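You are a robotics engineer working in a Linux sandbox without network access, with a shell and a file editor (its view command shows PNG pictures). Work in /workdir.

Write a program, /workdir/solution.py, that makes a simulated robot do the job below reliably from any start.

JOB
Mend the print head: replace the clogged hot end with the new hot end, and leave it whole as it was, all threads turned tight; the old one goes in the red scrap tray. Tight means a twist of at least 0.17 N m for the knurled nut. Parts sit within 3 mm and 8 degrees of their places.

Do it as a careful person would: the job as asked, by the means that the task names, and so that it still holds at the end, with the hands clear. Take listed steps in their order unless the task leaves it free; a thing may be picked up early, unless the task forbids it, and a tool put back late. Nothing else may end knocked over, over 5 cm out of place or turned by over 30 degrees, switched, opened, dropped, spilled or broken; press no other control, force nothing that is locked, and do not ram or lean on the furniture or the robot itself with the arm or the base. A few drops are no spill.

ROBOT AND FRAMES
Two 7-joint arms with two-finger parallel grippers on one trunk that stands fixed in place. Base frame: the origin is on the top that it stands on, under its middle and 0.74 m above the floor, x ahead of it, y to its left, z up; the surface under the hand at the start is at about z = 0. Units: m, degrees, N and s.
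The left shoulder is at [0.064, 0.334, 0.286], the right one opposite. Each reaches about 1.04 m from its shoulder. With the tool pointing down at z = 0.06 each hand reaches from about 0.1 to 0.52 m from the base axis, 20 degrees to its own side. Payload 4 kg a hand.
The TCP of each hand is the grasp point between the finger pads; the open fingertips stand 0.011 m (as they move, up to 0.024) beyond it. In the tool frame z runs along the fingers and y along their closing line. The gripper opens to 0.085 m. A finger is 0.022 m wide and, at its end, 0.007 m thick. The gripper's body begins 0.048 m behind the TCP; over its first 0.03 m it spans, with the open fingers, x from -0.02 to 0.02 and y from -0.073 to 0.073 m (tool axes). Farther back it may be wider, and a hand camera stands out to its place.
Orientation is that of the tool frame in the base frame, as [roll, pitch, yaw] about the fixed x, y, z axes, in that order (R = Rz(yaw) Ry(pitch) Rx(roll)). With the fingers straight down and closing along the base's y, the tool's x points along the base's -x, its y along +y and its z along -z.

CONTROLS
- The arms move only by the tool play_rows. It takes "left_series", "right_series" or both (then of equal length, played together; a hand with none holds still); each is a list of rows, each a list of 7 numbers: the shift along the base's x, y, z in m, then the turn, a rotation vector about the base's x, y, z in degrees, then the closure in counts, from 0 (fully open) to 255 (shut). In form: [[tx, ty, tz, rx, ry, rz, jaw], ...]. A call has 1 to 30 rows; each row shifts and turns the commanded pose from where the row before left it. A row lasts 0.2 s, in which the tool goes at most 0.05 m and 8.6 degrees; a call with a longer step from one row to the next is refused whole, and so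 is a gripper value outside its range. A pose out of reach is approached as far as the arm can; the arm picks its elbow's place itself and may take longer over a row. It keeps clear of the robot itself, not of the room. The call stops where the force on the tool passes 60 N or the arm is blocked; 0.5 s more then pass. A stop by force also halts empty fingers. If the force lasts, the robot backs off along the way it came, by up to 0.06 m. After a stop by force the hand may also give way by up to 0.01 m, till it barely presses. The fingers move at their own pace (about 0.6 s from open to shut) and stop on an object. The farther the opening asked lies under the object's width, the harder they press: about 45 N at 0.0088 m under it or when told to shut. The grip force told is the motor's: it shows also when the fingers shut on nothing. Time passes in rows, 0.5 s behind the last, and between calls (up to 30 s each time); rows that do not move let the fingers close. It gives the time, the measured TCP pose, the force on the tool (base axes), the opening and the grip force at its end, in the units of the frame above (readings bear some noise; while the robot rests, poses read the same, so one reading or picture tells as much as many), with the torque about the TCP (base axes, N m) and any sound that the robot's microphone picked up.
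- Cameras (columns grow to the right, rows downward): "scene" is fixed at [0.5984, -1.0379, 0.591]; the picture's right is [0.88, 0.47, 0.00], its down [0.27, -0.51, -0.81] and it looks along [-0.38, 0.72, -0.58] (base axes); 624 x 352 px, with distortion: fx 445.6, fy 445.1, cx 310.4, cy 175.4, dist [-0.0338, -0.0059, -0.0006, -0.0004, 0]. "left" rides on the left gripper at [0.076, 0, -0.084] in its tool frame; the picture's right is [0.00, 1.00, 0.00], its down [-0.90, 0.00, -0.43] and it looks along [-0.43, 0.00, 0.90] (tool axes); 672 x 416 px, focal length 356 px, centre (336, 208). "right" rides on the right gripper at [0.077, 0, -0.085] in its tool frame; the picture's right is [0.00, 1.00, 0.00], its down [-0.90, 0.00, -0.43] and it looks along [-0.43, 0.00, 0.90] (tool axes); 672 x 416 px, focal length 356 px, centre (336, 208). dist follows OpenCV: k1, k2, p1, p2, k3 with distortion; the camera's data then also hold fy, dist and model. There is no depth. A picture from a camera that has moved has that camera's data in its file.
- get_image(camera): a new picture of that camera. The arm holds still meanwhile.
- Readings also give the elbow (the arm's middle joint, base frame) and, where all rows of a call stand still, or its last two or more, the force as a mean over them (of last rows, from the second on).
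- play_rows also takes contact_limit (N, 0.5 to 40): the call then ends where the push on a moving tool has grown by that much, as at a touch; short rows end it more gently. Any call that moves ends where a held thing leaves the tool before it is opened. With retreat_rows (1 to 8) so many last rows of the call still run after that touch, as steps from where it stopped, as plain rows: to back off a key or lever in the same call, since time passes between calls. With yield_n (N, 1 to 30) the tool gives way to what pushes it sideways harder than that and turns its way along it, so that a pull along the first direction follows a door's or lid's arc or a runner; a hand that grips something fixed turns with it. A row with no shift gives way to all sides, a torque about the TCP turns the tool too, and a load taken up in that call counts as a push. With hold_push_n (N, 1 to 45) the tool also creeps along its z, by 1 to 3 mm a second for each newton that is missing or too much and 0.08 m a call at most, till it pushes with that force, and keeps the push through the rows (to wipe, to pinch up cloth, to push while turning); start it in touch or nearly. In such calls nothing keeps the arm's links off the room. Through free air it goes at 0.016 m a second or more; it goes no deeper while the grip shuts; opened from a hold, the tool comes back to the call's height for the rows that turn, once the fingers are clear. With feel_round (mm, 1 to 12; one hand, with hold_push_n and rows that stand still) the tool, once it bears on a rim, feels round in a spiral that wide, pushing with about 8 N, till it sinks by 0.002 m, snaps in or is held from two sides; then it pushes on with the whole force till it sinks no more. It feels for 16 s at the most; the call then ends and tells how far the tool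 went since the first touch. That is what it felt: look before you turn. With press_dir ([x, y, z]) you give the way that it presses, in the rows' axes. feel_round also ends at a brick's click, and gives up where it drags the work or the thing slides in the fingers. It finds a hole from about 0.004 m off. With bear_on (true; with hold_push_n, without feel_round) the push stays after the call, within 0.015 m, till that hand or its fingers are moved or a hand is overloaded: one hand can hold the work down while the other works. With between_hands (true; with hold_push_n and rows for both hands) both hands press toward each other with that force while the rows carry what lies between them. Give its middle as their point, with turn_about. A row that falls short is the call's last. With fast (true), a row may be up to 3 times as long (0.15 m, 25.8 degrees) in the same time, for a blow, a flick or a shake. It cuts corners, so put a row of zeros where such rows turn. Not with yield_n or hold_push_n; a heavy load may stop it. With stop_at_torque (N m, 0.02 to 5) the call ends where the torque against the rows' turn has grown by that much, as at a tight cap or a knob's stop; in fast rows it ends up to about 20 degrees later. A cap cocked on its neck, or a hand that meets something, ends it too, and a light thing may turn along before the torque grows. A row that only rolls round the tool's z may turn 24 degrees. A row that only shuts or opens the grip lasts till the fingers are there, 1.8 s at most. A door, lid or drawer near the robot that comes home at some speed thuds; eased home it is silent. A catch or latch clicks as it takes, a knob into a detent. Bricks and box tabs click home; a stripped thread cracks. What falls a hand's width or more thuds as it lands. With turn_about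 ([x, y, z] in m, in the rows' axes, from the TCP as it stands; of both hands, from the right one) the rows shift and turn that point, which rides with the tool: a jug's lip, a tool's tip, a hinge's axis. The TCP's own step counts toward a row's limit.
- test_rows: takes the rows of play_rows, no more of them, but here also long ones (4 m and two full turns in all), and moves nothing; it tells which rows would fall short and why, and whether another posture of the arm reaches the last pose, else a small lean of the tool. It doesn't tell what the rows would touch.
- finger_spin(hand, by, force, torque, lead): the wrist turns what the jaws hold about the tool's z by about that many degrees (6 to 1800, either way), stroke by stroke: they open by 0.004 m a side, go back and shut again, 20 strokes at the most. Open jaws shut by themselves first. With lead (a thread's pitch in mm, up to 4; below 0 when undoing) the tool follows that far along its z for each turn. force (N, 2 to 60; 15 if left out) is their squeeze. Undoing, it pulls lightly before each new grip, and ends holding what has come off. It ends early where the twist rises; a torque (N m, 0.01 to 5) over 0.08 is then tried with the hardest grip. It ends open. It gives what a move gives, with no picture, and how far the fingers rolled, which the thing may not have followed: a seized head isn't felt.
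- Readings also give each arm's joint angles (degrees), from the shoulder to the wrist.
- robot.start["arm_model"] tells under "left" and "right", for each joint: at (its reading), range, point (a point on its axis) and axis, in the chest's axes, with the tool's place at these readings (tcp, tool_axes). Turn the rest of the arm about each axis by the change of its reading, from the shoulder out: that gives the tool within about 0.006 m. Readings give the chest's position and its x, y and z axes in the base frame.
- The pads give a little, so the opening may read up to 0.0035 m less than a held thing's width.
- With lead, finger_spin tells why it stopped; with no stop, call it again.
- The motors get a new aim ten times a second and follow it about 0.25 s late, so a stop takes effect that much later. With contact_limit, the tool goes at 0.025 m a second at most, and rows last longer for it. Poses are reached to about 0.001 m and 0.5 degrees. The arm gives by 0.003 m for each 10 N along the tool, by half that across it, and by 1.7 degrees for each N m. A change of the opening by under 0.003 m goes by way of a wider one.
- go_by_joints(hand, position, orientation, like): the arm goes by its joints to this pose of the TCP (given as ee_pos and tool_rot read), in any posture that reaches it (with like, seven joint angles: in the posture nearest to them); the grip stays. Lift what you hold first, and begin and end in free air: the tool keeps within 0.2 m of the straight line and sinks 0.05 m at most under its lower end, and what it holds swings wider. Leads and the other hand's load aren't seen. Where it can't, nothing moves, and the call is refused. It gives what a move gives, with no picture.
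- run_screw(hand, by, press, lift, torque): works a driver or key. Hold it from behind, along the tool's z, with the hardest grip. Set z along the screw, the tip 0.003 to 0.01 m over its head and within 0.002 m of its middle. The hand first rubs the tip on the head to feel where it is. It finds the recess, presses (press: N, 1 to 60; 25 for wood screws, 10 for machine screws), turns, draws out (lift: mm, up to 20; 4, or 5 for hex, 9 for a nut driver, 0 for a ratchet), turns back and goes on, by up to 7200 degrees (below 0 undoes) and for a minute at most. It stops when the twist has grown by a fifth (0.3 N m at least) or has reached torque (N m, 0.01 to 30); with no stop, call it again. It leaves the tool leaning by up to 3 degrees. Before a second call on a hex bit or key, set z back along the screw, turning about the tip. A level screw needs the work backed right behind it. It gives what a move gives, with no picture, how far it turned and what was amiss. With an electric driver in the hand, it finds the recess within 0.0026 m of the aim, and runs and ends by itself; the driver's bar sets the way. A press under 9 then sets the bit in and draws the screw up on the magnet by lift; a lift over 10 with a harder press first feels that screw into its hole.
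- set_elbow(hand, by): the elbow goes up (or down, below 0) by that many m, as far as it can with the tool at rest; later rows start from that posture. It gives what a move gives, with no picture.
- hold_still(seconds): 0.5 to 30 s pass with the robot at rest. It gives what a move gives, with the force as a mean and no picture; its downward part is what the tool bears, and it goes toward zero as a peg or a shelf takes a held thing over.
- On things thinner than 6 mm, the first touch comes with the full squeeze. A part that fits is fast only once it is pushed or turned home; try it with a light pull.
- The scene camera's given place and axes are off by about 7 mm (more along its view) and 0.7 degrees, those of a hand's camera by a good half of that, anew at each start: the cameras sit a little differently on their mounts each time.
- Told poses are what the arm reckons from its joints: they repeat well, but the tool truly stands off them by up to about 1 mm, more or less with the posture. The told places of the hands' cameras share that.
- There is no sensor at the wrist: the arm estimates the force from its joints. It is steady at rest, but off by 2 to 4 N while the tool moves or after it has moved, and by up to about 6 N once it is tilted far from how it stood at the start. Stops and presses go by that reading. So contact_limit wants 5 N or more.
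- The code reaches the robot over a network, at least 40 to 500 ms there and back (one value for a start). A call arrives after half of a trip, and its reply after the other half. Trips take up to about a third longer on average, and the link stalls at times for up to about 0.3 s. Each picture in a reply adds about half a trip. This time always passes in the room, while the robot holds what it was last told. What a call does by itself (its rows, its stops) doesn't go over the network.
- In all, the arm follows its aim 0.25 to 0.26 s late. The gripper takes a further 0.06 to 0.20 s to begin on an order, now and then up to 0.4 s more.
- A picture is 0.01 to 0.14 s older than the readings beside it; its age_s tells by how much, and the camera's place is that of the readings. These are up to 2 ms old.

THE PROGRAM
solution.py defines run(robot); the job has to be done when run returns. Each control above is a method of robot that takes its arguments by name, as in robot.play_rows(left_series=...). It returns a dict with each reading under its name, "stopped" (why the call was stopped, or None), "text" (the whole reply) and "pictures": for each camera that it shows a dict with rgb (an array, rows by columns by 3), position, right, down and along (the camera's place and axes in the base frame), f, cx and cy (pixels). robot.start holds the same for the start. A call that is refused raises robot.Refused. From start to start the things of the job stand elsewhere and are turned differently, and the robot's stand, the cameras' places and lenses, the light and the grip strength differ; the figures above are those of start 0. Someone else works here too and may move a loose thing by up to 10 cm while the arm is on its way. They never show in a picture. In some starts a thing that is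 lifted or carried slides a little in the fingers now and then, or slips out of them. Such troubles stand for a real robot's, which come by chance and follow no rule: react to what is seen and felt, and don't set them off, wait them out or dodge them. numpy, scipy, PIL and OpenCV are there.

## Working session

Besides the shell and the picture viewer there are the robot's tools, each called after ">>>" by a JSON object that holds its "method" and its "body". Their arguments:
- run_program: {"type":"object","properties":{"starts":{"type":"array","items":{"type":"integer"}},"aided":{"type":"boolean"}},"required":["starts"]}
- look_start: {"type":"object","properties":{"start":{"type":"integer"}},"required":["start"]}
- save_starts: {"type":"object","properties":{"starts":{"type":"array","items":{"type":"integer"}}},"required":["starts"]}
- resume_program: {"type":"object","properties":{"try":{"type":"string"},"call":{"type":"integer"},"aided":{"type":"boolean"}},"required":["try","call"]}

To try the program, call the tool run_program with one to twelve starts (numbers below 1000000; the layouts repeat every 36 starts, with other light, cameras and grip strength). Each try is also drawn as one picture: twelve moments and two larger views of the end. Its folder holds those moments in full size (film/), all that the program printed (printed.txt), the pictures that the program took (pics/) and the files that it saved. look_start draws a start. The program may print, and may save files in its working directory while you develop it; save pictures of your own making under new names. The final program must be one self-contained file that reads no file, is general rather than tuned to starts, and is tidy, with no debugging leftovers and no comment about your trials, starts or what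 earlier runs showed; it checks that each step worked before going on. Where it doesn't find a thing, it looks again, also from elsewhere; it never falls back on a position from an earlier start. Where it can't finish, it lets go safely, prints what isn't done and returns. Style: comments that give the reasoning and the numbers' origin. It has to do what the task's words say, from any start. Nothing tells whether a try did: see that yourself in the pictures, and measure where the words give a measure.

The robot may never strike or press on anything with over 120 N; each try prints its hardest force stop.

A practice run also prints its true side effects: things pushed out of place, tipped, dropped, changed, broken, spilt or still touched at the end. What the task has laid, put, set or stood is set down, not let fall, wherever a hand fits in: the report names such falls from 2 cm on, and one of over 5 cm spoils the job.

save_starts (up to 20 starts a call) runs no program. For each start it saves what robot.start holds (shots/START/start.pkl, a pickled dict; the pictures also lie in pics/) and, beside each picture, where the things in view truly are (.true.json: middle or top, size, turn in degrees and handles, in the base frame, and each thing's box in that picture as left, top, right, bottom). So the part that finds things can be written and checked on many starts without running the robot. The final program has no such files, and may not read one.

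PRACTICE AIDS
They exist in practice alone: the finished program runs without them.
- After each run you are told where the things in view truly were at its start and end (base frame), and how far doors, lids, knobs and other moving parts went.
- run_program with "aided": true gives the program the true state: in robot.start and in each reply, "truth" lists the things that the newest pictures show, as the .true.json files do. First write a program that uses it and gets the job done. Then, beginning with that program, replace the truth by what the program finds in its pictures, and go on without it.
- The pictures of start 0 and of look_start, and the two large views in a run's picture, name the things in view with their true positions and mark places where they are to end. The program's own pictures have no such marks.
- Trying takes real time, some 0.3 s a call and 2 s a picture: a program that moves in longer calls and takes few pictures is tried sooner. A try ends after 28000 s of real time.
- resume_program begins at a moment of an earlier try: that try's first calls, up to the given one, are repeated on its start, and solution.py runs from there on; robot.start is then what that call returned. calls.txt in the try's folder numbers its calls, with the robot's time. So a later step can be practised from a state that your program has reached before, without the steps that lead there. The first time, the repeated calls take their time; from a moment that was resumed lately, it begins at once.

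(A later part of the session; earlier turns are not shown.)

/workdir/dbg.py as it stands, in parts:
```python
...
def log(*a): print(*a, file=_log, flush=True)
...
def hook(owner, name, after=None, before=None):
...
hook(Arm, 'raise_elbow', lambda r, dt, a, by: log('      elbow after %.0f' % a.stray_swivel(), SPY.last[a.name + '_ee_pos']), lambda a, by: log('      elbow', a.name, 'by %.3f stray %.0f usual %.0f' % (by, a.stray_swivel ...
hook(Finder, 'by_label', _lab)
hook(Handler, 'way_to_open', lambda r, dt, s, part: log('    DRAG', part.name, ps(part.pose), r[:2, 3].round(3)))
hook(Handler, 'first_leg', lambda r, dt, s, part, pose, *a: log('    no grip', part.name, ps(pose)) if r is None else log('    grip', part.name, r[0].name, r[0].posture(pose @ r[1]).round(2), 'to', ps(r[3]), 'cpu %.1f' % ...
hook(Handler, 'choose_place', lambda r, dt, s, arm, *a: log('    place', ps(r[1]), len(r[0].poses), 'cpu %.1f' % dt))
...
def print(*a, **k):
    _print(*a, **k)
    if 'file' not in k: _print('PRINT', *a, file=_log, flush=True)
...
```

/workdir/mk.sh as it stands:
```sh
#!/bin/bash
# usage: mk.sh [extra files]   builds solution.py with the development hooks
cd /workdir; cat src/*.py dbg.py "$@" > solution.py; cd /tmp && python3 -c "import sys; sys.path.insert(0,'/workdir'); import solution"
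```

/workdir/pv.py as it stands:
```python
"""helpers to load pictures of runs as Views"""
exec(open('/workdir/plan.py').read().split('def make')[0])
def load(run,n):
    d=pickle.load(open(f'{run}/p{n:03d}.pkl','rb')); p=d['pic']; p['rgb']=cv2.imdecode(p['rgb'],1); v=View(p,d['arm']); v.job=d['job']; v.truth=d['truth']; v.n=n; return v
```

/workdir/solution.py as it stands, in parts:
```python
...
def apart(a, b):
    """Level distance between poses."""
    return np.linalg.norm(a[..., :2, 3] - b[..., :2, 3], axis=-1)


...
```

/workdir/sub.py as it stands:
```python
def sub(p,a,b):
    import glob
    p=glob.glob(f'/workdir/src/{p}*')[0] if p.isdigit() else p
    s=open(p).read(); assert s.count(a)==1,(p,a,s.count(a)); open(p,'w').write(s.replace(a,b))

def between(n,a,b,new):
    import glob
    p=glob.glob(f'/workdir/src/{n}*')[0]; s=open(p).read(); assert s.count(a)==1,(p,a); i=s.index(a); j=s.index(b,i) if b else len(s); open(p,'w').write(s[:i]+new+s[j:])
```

>>> {"method": "run_program", "body": {"starts": [360,361,362,363,364,365,368,372,376,388,392,393]}}

```text
start 360: the program ran to its end; ended at 1693 s after 625 calls; force stops 0; side effects: none; picture: runs/031_start360/film.png
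truly, at the start (base frame, m): hot end middle [0.211, -0.404, 0.008], turned -124.0 degrees; hot end clamp middle [0.262, -0.279, 0.047], turned -45.0 degrees; head fan middle [0.262, -0.279, 0.065], turned -45.0 degrees; fan guard middle [0.262, -0.279, 0.077], turned -45.0 degrees; knurled nut middle [0.29, -0.279, 0.089], turned -45.0 degrees; knurled nut middle [0.233, -0.279, 0.089], turned -45.0 degrees; clogged hot end middle [0.256, -0.284, 0.044], turned -45.0 degrees; red scrap tray top [0.495, -0.512, 0.004], turned -45.0 degrees; print head leaflet middle [0.479, -0.128, 0.133], turned -38.0 degrees; scrap tray middle [0.495, -0.512, 0.011], turned -45.0 degrees
truly, at the end (base frame, m): hot end middle [0.259, -0.282, 0.044], turned -45.0 degrees; hot end clamp middle [0.261, -0.279, 0.047], turned -45.0 degrees; head fan middle [0.262, -0.279, 0.065], turned -45.0 degrees; fan guard middle [0.262, -0.28, 0.077], turned -45.0 degrees; knurled nut middle [0.29, -0.279, 0.089], turned 34.0 degrees; knurled nut middle [0.233, -0.279, 0.089], turned -119.0 degrees; clogged hot end middle [0.498, -0.514, 0.012], turned -30.0 degrees; red scrap tray top [0.495, -0.512, 0.004], turned -45.0 degrees; print head leaflet middle [0.479, -0.128, 0.133], turned -38.0 degrees
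The print head is mended and the clogged hot end is in the scrap tray.

start 361: the program ran to its end; ended at 1488 s after 571 calls; force stops 0; side effects: none; picture: runs/031_start361/film.png
truly, at the start (base frame, m): hot end middle [0.336, -0.237, 0.008], turned -99.0 degrees; hot end clamp middle [0.262, -0.279, 0.047], turned -45.0 degrees; head fan middle [0.262, -0.279, 0.065], turned -45.0 degrees; fan guard middle [0.262, -0.279, 0.077], turned -45.0 degrees; knurled nut middle [0.29, -0.279, 0.089], turned -45.0 degrees; knurled nut middle [0.233, -0.279, 0.089], turned -45.0 degrees; clogged hot end middle [0.256, -0.284, 0.044], turned -45.0 degrees; red scrap tray top [0.495, -0.512, 0.004], turned -45.0 degrees; print head leaflet middle [0.544, -0.167, 0.133], turned -34.0 degrees; scrap tray middle [0.495, -0.512, 0.011], turned -45.0 degrees
truly, at the end (base frame, m): hot end middle [0.259, -0.281, 0.044], turned -45.0 degrees; hot end clamp middle [0.262, -0.28, 0.047], turned -45.0 degrees; head fan middle [0.262, -0.279, 0.065], turned -45.0 degrees; fan guard middle [0.261, -0.279, 0.077], turned -45.0 degrees; knurled nut middle [0.29, -0.279, 0.089], turned -140.0 degrees; knurled nut middle [0.233, -0.279, 0.089], turned -127.0 degrees; clogged hot end middle [0.499, -0.514, 0.012], turned -30.0 degrees; red scrap tray top [0.495, -0.512, 0.004], turned -45.0 degrees; print head leaflet middle [0.544, -0.167, 0.133], turned -34.0 degrees
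The print head is mended and the clogged hot end is in the scrap tray.

start 362: the program ran to its end; ended at 1659 s after 643 calls; force stops 0; side effects: none; picture: runs/031_start362/film.png
truly, at the start (base frame, m): hot end middle [0.433, -0.424, 0.008], turned 162.0 degrees; hot end clamp middle [0.262, -0.279, 0.047], turned -45.0 degrees; head fan middle [0.262, -0.279, 0.065], turned -45.0 degrees; fan guard middle [0.262, -0.279, 0.077], turned -45.0 degrees; knurled nut middle [0.29, -0.279, 0.089], turned -45.0 degrees; knurled nut middle [0.233, -0.279, 0.089], turned -45.0 degrees; clogged hot end middle [0.256, -0.284, 0.044], turned -45.0 degrees; red scrap tray top [0.277, -0.469, 0.004], turned 125.0 degrees; print head leaflet middle [0.369, -0.065, 0.133], turned -52.0 degrees; scrap tray middle [0.277, -0.469, 0.011], turned 125.0 degrees
truly, at the end (base frame, m): hot end middle [0.259, -0.282, 0.044], turned -45.0 degrees; hot end clamp middle [0.262, -0.278, 0.047], turned -45.0 degrees; head fan middle [0.262, -0.278, 0.065], turned -45.0 degrees; fan guard middle [0.263, -0.279, 0.077], turned -45.0 degrees; knurled nut middle [0.29, -0.279, 0.089], turned -145.0 degrees; knurled nut middle [0.233, -0.279, 0.089], turned -123.0 degrees; clogged hot end middle [0.281, -0.469, 0.012], turned -55.0 degrees; red scrap tray top [0.277, -0.469, 0.004], turned 125.0 degrees; print head leaflet middle [0.369, -0.065, 0.133], turned -52.0 degrees; scrap tray middle [0.277, -0.469, 0.011], turned 125.0 degrees
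The print head is mended and the clogged hot end is in the scrap tray.

start 363: the program ran to its end; ended at 1644 s after 629 calls; force stops 0; side effects: none; picture: runs/031_start363/film.png
truly, at the start (base frame, m): hot end middle [0.163, -0.293, 0.008], turned -6.0 degrees; hot end clamp middle [0.262, -0.279, 0.047], turned -45.0 degrees; head fan middle [0.262, -0.279, 0.065], turned -45.0 degrees; fan guard middle [0.262, -0.279, 0.077], turned -45.0 degrees; knurled nut middle [0.29, -0.279, 0.089], turned -45.0 degrees; knurled nut middle [0.233, -0.279, 0.089], turned -45.0 degrees; clogged hot end middle [0.256, -0.284, 0.044], turned -45.0 degrees; red scrap tray top [0.495, -0.512, 0.004], turned -45.0 degrees; print head leaflet middle [0.442, -0.144, 0.133], turned -61.0 degrees; scrap tray middle [0.495, -0.512, 0.011], turned -45.0 degrees
truly, at the end (base frame, m): hot end middle [0.259, -0.281, 0.044], turned -45.0 degrees; hot end clamp middle [0.261, -0.279, 0.047], turned -45.0 degrees; head fan middle [0.261, -0.279, 0.065], turned -45.0 degrees; fan guard middle [0.262, -0.279, 0.077], turned -45.0 degrees; knurled nut middle [0.29, -0.279, 0.089], turned -154.0 degrees; knurled nut middle [0.233, -0.279, 0.089], turned -126.0 degrees; clogged hot end middle [0.497, -0.513, 0.012], turned -45.0 degrees; red scrap tray top [0.495, -0.512, 0.004], turned -45.0 degrees; print head leaflet middle [0.442, -0.144, 0.133], turned -61.0 degrees
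The print head is mended and the clogged hot end is in the scrap tray.

start 364: the program ran to its end; ended at 1723 s after 678 calls; force stops 0; side effects: none; picture: runs/031_start364/film.png
truly, at the start (base frame, m): hot end middle [0.175, -0.33, 0.008], turned -102.0 degrees; hot end clamp middle [0.191, -0.208, 0.047], turned -45.0 degrees; head fan middle [0.191, -0.208, 0.065], turned -45.0 degrees; fan guard middle [0.191, -0.208, 0.077], turned -45.0 degrees; knurled nut middle [0.219, -0.208, 0.089], turned -45.0 degrees; knurled nut middle [0.163, -0.208, 0.089], turned -45.0 degrees; clogged hot end middle [0.185, -0.214, 0.044], turned -45.0 degrees; red scrap tray top [0.424, -0.441, 0.004], turned -45.0 degrees; print head leaflet middle [0.472, -0.109, 0.133], turned -35.0 degrees; scrap tray middle [0.424, -0.441, 0.011], turned -45.0 degrees
truly, at the end (base frame, m): hot end middle [0.188, -0.211, 0.044], turned -45.0 degrees; hot end clamp middle [0.191, -0.208, 0.047], turned -45.0 degrees; head fan middle [0.191, -0.209, 0.065], turned -45.0 degrees; fan guard middle [0.191, -0.208, 0.077], turned -45.0 degrees; knurled nut middle [0.219, -0.208, 0.089], turned 59.0 degrees; knurled nut middle [0.163, -0.208, 0.089], turned -124.0 degrees; clogged hot end middle [0.426, -0.442, 0.012], turned -45.0 degrees; red scrap tray top [0.424, -0.441, 0.004], turned -45.0 degrees; print head leaflet middle [0.472, -0.109, 0.133], turned -35.0 degrees; scrap tray middle [0.424, -0.441, 0.011], turned -45.0 degrees
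Trouble: the second nut slipped out of the left hand.
The print head is mended and the clogged hot end is in the scrap tray.

start 365: the program ran to its end; ended at 1567 s after 566 calls; force stops 0; side effects: none; picture: runs/031_start365/film.png
truly, at the start (base frame, m): hot end middle [0.373, -0.294, 0.008], turned 106.0 degrees; hot end clamp middle [0.262, -0.279, 0.047], turned -45.0 degrees; head fan middle [0.262, -0.279, 0.065], turned -45.0 degrees; fan guard middle [0.262, -0.279, 0.077], turned -45.0 degrees; knurled nut middle [0.29, -0.279, 0.089], turned -45.0 degrees; knurled nut middle [0.233, -0.279, 0.089], turned -45.0 degrees; clogged hot end middle [0.256, -0.284, 0.044], turned -45.0 degrees; red scrap tray top [0.495, -0.512, 0.004], turned -45.0 degrees; print head leaflet middle [0.494, -0.103, 0.133], turned -32.0 degrees; scrap tray middle [0.495, -0.512, 0.011], turned -45.0 degrees
truly, at the end (base frame, m): hot end middle [0.259, -0.282, 0.044], turned -45.0 degrees; hot end clamp middle [0.262, -0.279, 0.047], turned -45.0 degrees; head fan middle [0.262, -0.28, 0.065], turned -45.0 degrees; fan guard middle [0.262, -0.279, 0.077], turned -45.0 degrees; knurled nut middle [0.29, -0.279, 0.089], turned -144.0 degrees; knurled nut middle [0.233, -0.279, 0.089], turned -123.0 degrees; clogged hot end middle [0.497, -0.512, 0.012], turned -60.0 degrees; red scrap tray top [0.495, -0.512, 0.004], turned -45.0 degrees; print head leaflet middle [0.494, -0.103, 0.133], turned -32.0 degrees
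The print head is mended and the clogged hot end is in the scrap tray.

start 368: the program ran to its end; ended at 1639 s after 589 calls; force stops 0; side effects: none; picture: runs/031_start368/film.png
truly, at the start (base frame, m): hot end middle [0.206, -0.328, 0.008], turned -80.0 degrees; hot end clamp middle [0.262, -0.279, 0.047], turned -45.0 degrees; head fan middle [0.262, -0.279, 0.065], turned -45.0 degrees; fan guard middle [0.262, -0.279, 0.077], turned -45.0 degrees; knurled nut middle [0.29, -0.279, 0.089], turned -45.0 degrees; knurled nut middle [0.233, -0.279, 0.089], turned -45.0 degrees; clogged hot end middle [0.256, -0.284, 0.044], turned -45.0 degrees; red scrap tray top [0.362, -0.506, 0.004], turned 11.0 degrees; scrap tray middle [0.362, -0.506, 0.011], turned 11.0 degrees; print head leaflet middle [0.509, -0.098, 0.133], turned -49.0 degrees
truly, at the end (base frame, m): hot end middle [0.258, -0.282, 0.044], turned -45.0 degrees; hot end clamp middle [0.261, -0.278, 0.047], turned -45.0 degrees; head fan middle [0.262, -0.279, 0.065], turned -45.0 degrees; fan guard middle [0.261, -0.279, 0.077], turned -45.0 degrees; knurled nut middle [0.29, -0.279, 0.089], turned -148.0 degrees; knurled nut middle [0.233, -0.279, 0.089], turned -119.0 degrees; clogged hot end middle [0.362, -0.508, 0.012], turned -19.0 degrees; red scrap tray top [0.362, -0.506, 0.004], turned 11.0 degrees; print head leaflet middle [0.509, -0.098, 0.133], turned -49.0 degrees
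The print head is mended and the clogged hot end is in the scrap tray.

start 372: the program ran to its end; ended at 1514 s after 553 calls; force stops 0; side effects: none; picture: runs/031_start372/film.png
truly, at the start (base frame, m): hot end middle [0.258, -0.053, 0.008], turned -19.0 degrees; hot end clamp middle [0.188, -0.082, 0.047], turned -90.0 degrees; head fan middle [0.188, -0.082, 0.065], turned -90.0 degrees; fan guard middle [0.188, -0.082, 0.077], turned -90.0 degrees; knurled nut middle [0.208, -0.102, 0.089], turned -90.0 degrees; knurled nut middle [0.168, -0.062, 0.089], turned -90.0 degrees; clogged hot end middle [0.18, -0.082, 0.044], turned -90.0 degrees; red scrap tray top [0.08, -0.183, 0.004], turned -116.0 degrees; print head leaflet middle [0.482, -0.01, 0.133], turned -83.0 degrees
truly, at the end (base frame, m): hot end middle [0.184, -0.082, 0.044], turned -90.0 degrees; hot end clamp middle [0.188, -0.082, 0.047], turned -90.0 degrees; head fan middle [0.188, -0.083, 0.065], turned -90.0 degrees; fan guard middle [0.189, -0.082, 0.077], turned -90.0 degrees; knurled nut middle [0.208, -0.102, 0.089], turned 135.0 degrees; knurled nut middle [0.168, -0.062, 0.089], turned 152.0 degrees; clogged hot end middle [0.08, -0.183, 0.012], turned -101.0 degrees; red scrap tray top [0.08, -0.183, 0.004], turned -116.0 degrees; print head leaflet middle [0.482, -0.01, 0.133], turned -83.0 degrees
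The print head is mended and the clogged hot end is in the scrap tray.

start 376: the program ran to its end; ended at 1635 s after 574 calls; force stops 0; side effects: none; picture: runs/031_start376/film.png
truly, at the start (base frame, m): hot end middle [0.172, -0.3, 0.008], turned -71.0 degrees; hot end clamp middle [0.262, -0.279, 0.047], turned -45.0 degrees; head fan middle [0.262, -0.279, 0.065], turned -45.0 degrees; fan guard middle [0.262, -0.279, 0.077], turned -45.0 degrees; knurled nut middle [0.29, -0.279, 0.089], turned -45.0 degrees; knurled nut middle [0.233, -0.279, 0.089], turned -45.0 degrees; clogged hot end middle [0.256, -0.284, 0.044], turned -45.0 degrees; red scrap tray top [0.414, -0.313, 0.004], turned 38.0 degrees; print head leaflet middle [0.493, -0.084, 0.133], turned -40.0 degrees; scrap tray middle [0.414, -0.313, 0.011], turned 38.0 degrees
truly, at the end (base frame, m): hot end middle [0.259, -0.281, 0.044], turned -45.0 degrees; hot end clamp middle [0.262, -0.279, 0.047], turned -45.0 degrees; head fan middle [0.262, -0.279, 0.065], turned -45.0 degrees; fan guard middle [0.262, -0.279, 0.077], turned -45.0 degrees; knurled nut middle [0.29, -0.279, 0.089], turned 35.0 degrees; knurled nut middle [0.233, -0.279, 0.089], turned -123.0 degrees; clogged hot end middle [0.406, -0.303, 0.012], turned -7.0 degrees; red scrap tray top [0.414, -0.313, 0.004], turned 38.0 degrees; print head leaflet middle [0.493, -0.084, 0.133], turned -40.0 degrees
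The print head is mended and the clogged hot end is in the scrap tray.

start 388: the program ran to its end; ended at 1676 s after 623 calls; force stops 0; side effects: none; picture: runs/031_start388/film.png
truly, at the start (base frame, m): hot end middle [0.06, -0.215, 0.008], turned -119.0 degrees; hot end clamp middle [0.191, -0.208, 0.047], turned -45.0 degrees; head fan middle [0.191, -0.208, 0.065], turned -45.0 degrees; fan guard middle [0.191, -0.208, 0.077], turned -45.0 degrees; knurled nut middle [0.219, -0.208, 0.089], turned -45.0 degrees; knurled nut middle [0.163, -0.208, 0.089], turned -45.0 degrees; clogged hot end middle [0.185, -0.214, 0.044], turned -45.0 degrees; red scrap tray top [0.303, -0.428, 0.004], turned 151.0 degrees; print head leaflet middle [0.355, -0.079, 0.133], turned -30.0 degrees; scrap tray middle [0.303, -0.428, 0.011], turned 151.0 degrees
truly, at the end (base frame, m): hot end middle [0.188, -0.212, 0.044], turned -45.0 degrees; hot end clamp middle [0.191, -0.209, 0.047], turned -45.0 degrees; head fan middle [0.191, -0.208, 0.065], turned -45.0 degrees; fan guard middle [0.191, -0.209, 0.077], turned -45.0 degrees; knurled nut middle [0.219, -0.208, 0.089], turned -128.0 degrees; knurled nut middle [0.163, -0.208, 0.089], turned -119.0 degrees; clogged hot end middle [0.305, -0.428, 0.012], turned 122.0 degrees; red scrap tray top [0.303, -0.428, 0.004], turned 151.0 degrees; print head leaflet middle [0.355, -0.079, 0.133], turned -30.0 degrees; scrap tray middle [0.303, -0.428, 0.011], turned 151.0 degrees
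The print head is mended and the clogged hot end is in the scrap tray.

start 392: the program ran to its end; ended at 1699 s after 658 calls; force stops 0; side effects: none; picture: runs/031_start392/film.png
truly, at the start (base frame, m): hot end middle [0.167, -0.419, 0.008], turned -28.0 degrees; hot end clamp middle [0.262, -0.279, 0.047], turned -45.0 degrees; head fan middle [0.262, -0.279, 0.065], turned -45.0 degrees; fan guard middle [0.262, -0.279, 0.077], turned -45.0 degrees; knurled nut middle [0.29, -0.279, 0.089], turned -45.0 degrees; knurled nut middle [0.233, -0.279, 0.089], turned -45.0 degrees; clogged hot end middle [0.256, -0.284, 0.044], turned -45.0 degrees; red scrap tray top [0.386, -0.539, 0.004], turned 57.0 degrees; print head leaflet middle [0.487, -0.15, 0.133], turned -46.0 degrees; scrap tray middle [0.386, -0.539, 0.011], turned 57.0 degrees
truly, at the end (base frame, m): hot end middle [0.259, -0.281, 0.044], turned -45.0 degrees; hot end clamp middle [0.262, -0.279, 0.047], turned -45.0 degrees; head fan middle [0.262, -0.279, 0.065], turned -45.0 degrees; fan guard middle [0.262, -0.279, 0.077], turned -45.0 degrees; knurled nut middle [0.29, -0.279, 0.089], turned -113.0 degrees; knurled nut middle [0.233, -0.279, 0.089], turned -115.0 degrees; clogged hot end middle [0.388, -0.543, 0.012], turned 42.0 degrees; red scrap tray top [0.386, -0.539, 0.004], turned 57.0 degrees; print head leaflet middle [0.487, -0.15, 0.133], turned -46.0 degrees
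Trouble: the second nut slipped out of the left hand.
The print head is mended and the clogged hot end is in the scrap tray.

start 393: the program ran to its end; ended at 1919 s after 712 calls; force stops 0; side effects: none; picture: runs/031_start393/film.png
truly, at the start (base frame, m): hot end middle [0.299, -0.389, 0.008], turned -113.0 degrees; hot end clamp middle [0.262, -0.279, 0.047], turned -45.0 degrees; head fan middle [0.262, -0.279, 0.065], turned -45.0 degrees; fan guard middle [0.262, -0.279, 0.077], turned -45.0 degrees; knurled nut middle [0.29, -0.279, 0.089], turned -45.0 degrees; knurled nut middle [0.233, -0.279, 0.089], turned -45.0 degrees; clogged hot end middle [0.256, -0.284, 0.044], turned -45.0 degrees; red scrap tray top [0.495, -0.512, 0.004], turned -45.0 degrees; print head leaflet middle [0.401, -0.16, 0.133], turned -46.0 degrees; scrap tray middle [0.495, -0.512, 0.011], turned -45.0 degrees
truly, at the end (base frame, m): hot end middle [0.258, -0.282, 0.044], turned -45.0 degrees; hot end clamp middle [0.262, -0.279, 0.047], turned -45.0 degrees; head fan middle [0.262, -0.279, 0.065], turned -45.0 degrees; fan guard middle [0.261, -0.279, 0.077], turned -45.0 degrees; knurled nut middle [0.29, -0.279, 0.089], turned 36.0 degrees; knurled nut middle [0.233, -0.279, 0.089], turned -125.0 degrees; clogged hot end middle [0.496, -0.514, 0.012], turned -45.0 degrees; red scrap tray top [0.495, -0.512, 0.004], turned -45.0 degrees; print head leaflet middle [0.401, -0.16, 0.133], turned -46.0 degrees
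Trouble: the fan guard slipped out of the left hand.
Trouble: the fan guard is caught.
Trouble: the fan guard is caught.
The print head is mended and the clogged hot end is in the scrap tray.
```

View /workdir/runs/031_start393/film.png

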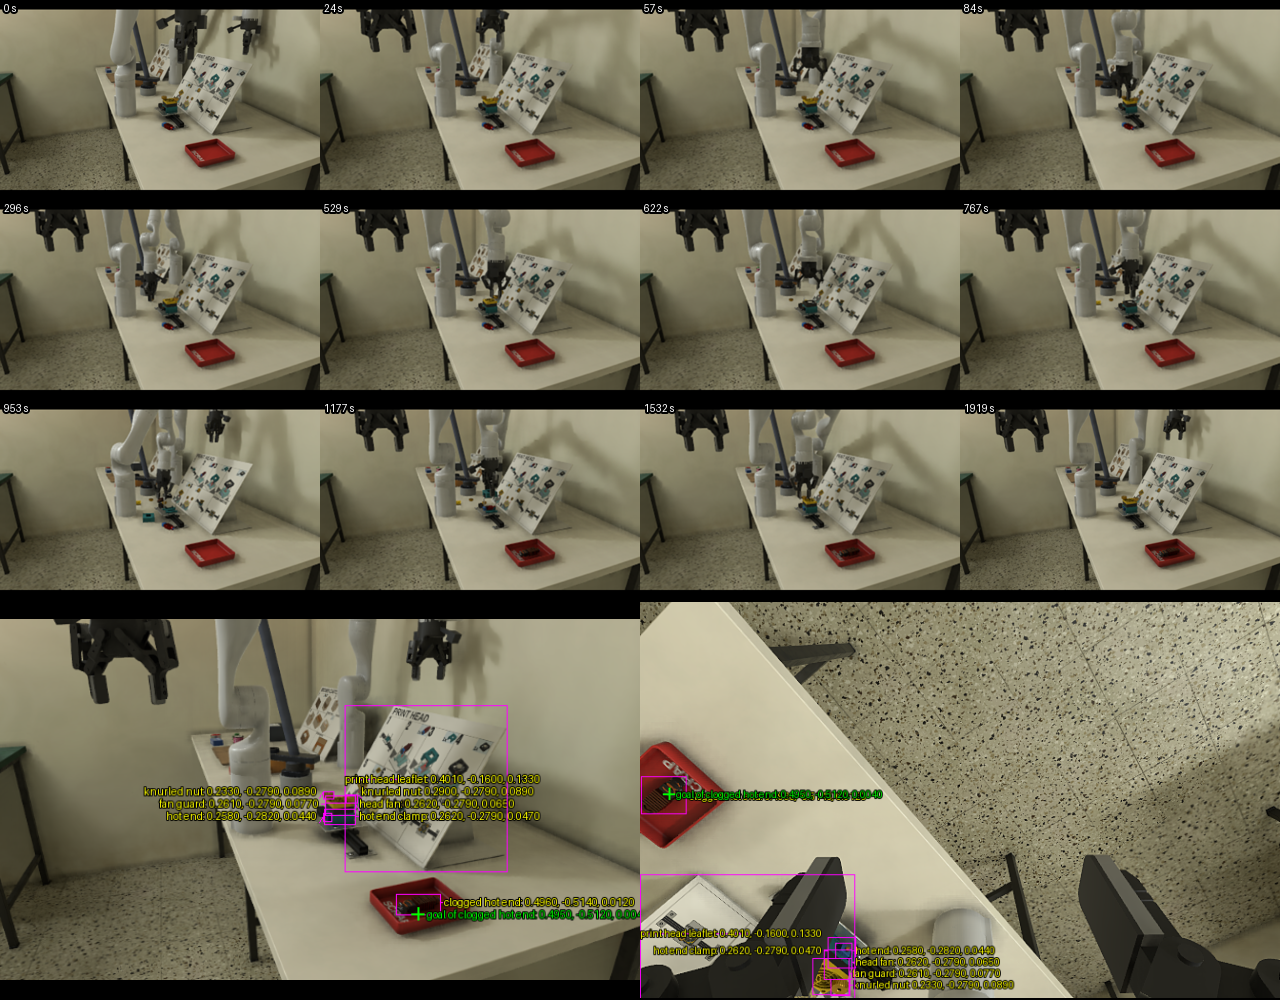

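```bash
cd /workdir; cat o6.py; ls runs/031_start393; ls runs/031_start393/pics | tail -5; ls runs/031_start393/pics | wc -l; sed -n 1,5p runs/031_start393/calls.txt | cut -c1-300; grep -n -i "left the tool" runs/031_start393/calls.txt | cut -c1-300; df -h /workdir | tail -1
```

```text
"""true turn of each nut from insertion to the end"""
exec(open('pv.py').read())
import glob,re
for r in sorted(glob.glob('runs/%s_start*'%sys.argv[1])):
    out={}; 
    for f in sorted(glob.glob(r+'/p???.pkl'))[-22:]:
        d=pickle.load(open(f,'rb')); T=d['truth'] or []; T=T['things'] if isinstance(T,dict) else T; job=d['job']
        for i,n in enumerate(job.room.nuts):
            for t in T:
                if t['name']=='knurled nut' and np.linalg.norm(np.array(t['centre'])[:2]-n.seat[:2,3])<.005 and job.done>=14:
                    out.setdefault(i,[]).append((job.done,round(t['centre'][2]*1000,1),t['yaw']))
    s=''
    for i in sorted(out):
        pre=[e for e in out[i] if e[1]>97]; post=[e for e in out[i] if e[1]<97]
        if pre and post: s+='  | snug %4.0f end %4.0f z %.1f'%((pre[-1][2]-post[0][2])%360,(pre[-1][2]-post[-1][2])%360,post[-1][1])
    sp=re.findall(r'fingers rolled: (\d+)\.\d; strokes: \d+(; st)?',open(r+'/log.txt').read())
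    print(r[5:],s,' '.join(a+('!' if b else '') for a,b in sp))
calls.txt
film
film.png
pics
printed.txt
solution.py
739_left.png
744_left.json
744_left.png
751_right.json
751_right.png
146
1 1.2 s test_rows
2 4.8 s play_rows
3 6.0 s set_elbow
4 7.4 s play_rows
5 7.7 s test_rows
/dev/vda        252G   21G   61G  26% /
```

```bash
cd /workdir && cat > mp.py <<'EOF'
import sys,glob,cv2,numpy as np,os
r,t0,t1=sys.argv[1],float(sys.argv[2]),float(sys.argv[3])
T={int(l.split()[0]):float(l.split()[1]) for l in open(f'runs/{r}/calls.txt')}
G=[int(l.split()[0]) for l in open(f'runs/{r}/calls.txt') if 'get_image' in l]
F=[f for f in sorted(glob.glob(f'runs/{r}/pics/*.png'),key=lambda f:int(os.path.basename(f).split('_')[0])) if int(os.path.basename(f).split('_')[0])>0]
print(len(G),len(F)); ims=[]
for g,f in zip(G,F):
    if t0<=T[g]<=t1:
        im=cv2.imread(f)[30:370,136:536].copy(); cv2.putText(im,f'{g} t{T[g]:.0f}',(5,18),0,.6,(0,0,255),2); ims.append(im)
ims=ims[:20]; ims+=[0*ims[0]]*(-len(ims)%4)
cv2.imwrite('v/m1.png',np.vstack([np.hstack(ims[i:i+4]) for i in range(0,len(ims),4)]))
EOF
python3 mp.py 031_start393 535 740
```

```text
70 70
```

View /workdir/v/m1.png

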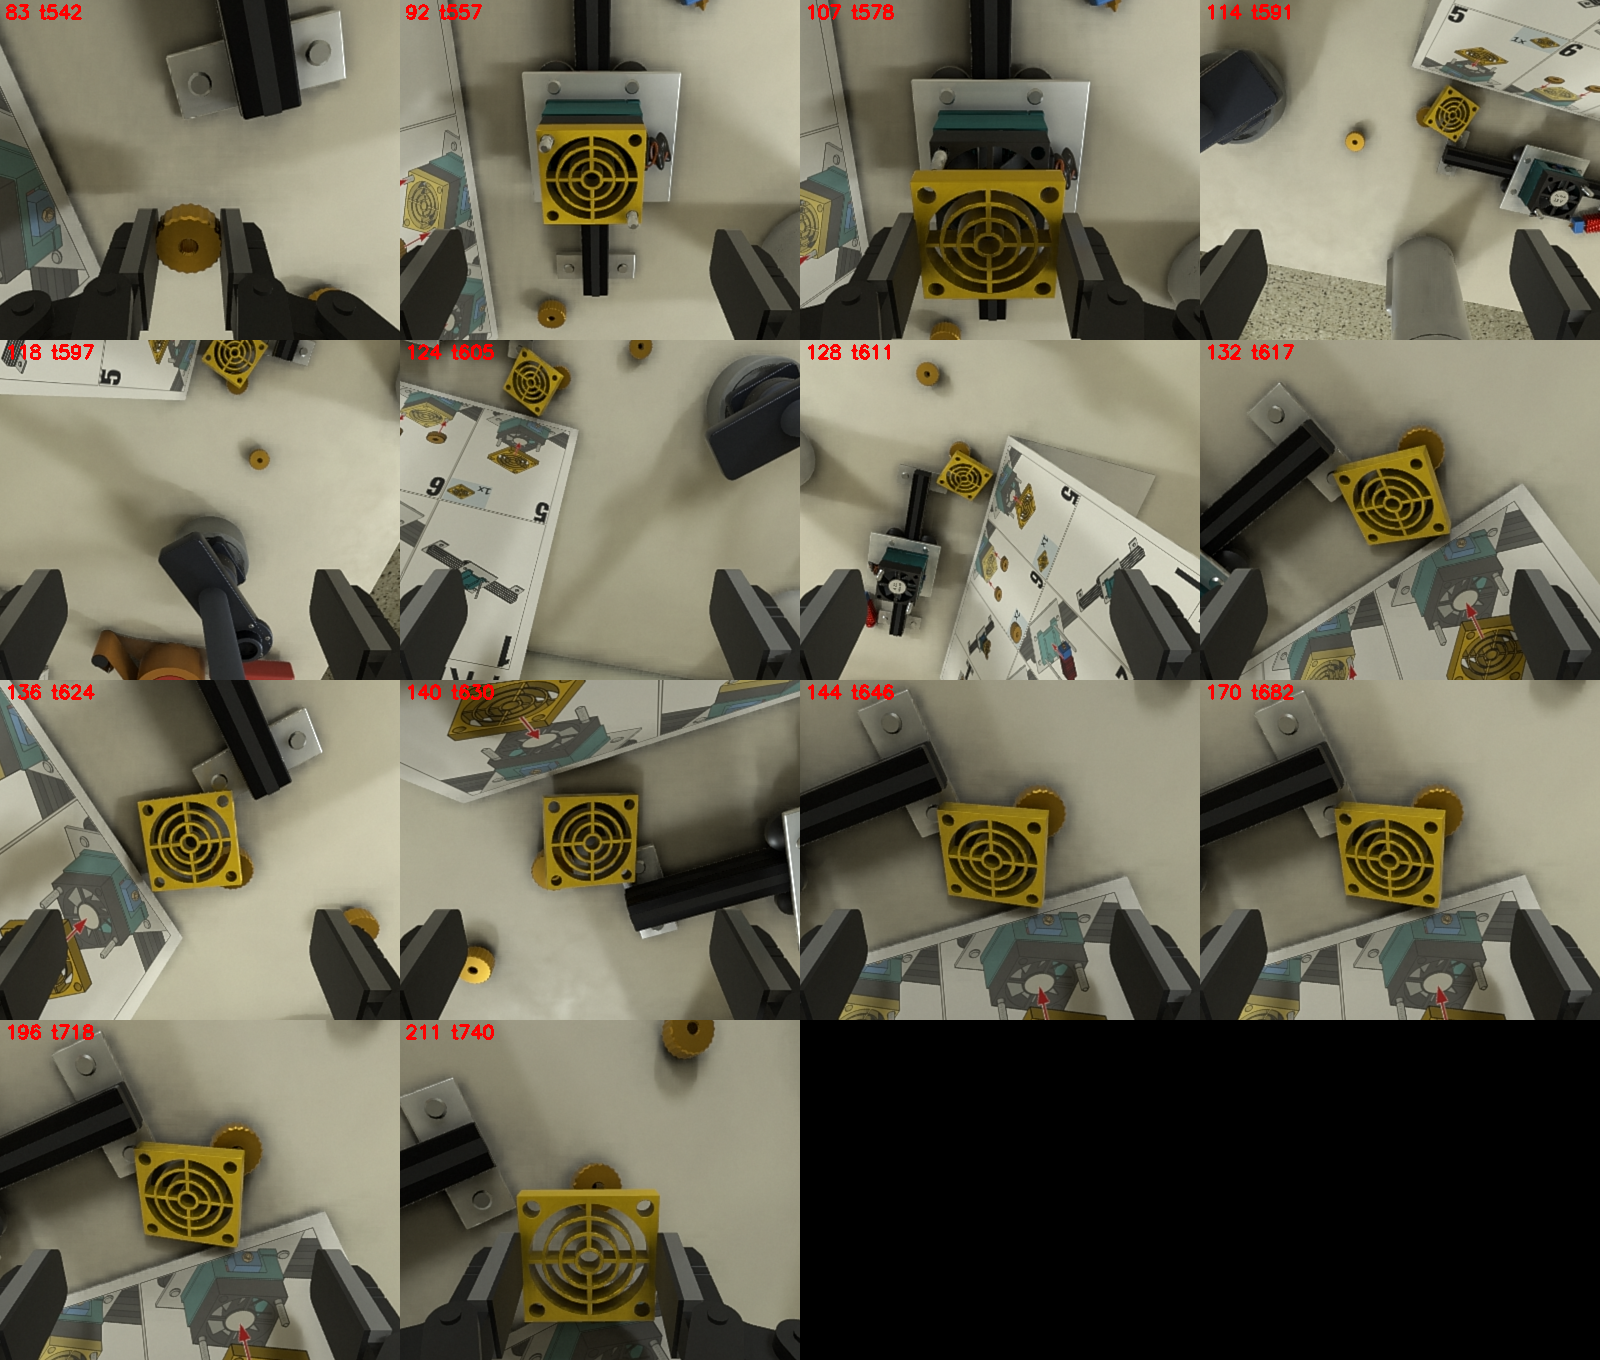

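```bash
cd /workdir && cp solution.py final_031.py && cp -r src src_bak6 && sed -i 's/job.done>=14/job.done>=15/' o6.py && python3 - <<'EOF'
from sub import sub
sub('/workdir/dbg.py', "hook(Finder, 'by_label', _lab)\n", "hook(Finder, 'by_label', _lab)\nhook(Handler, 'way_out', lambda r, dt, s, arm: apart(r, arm.pose) > .001 and log('    WAY OUT', arm.part.name, ((r - arm.pose)[:3, 3] * 1000).round(1), SPY.last[arm.name + '_force']))\n")
EOF
./mk.sh
```

```text
(no output)
```

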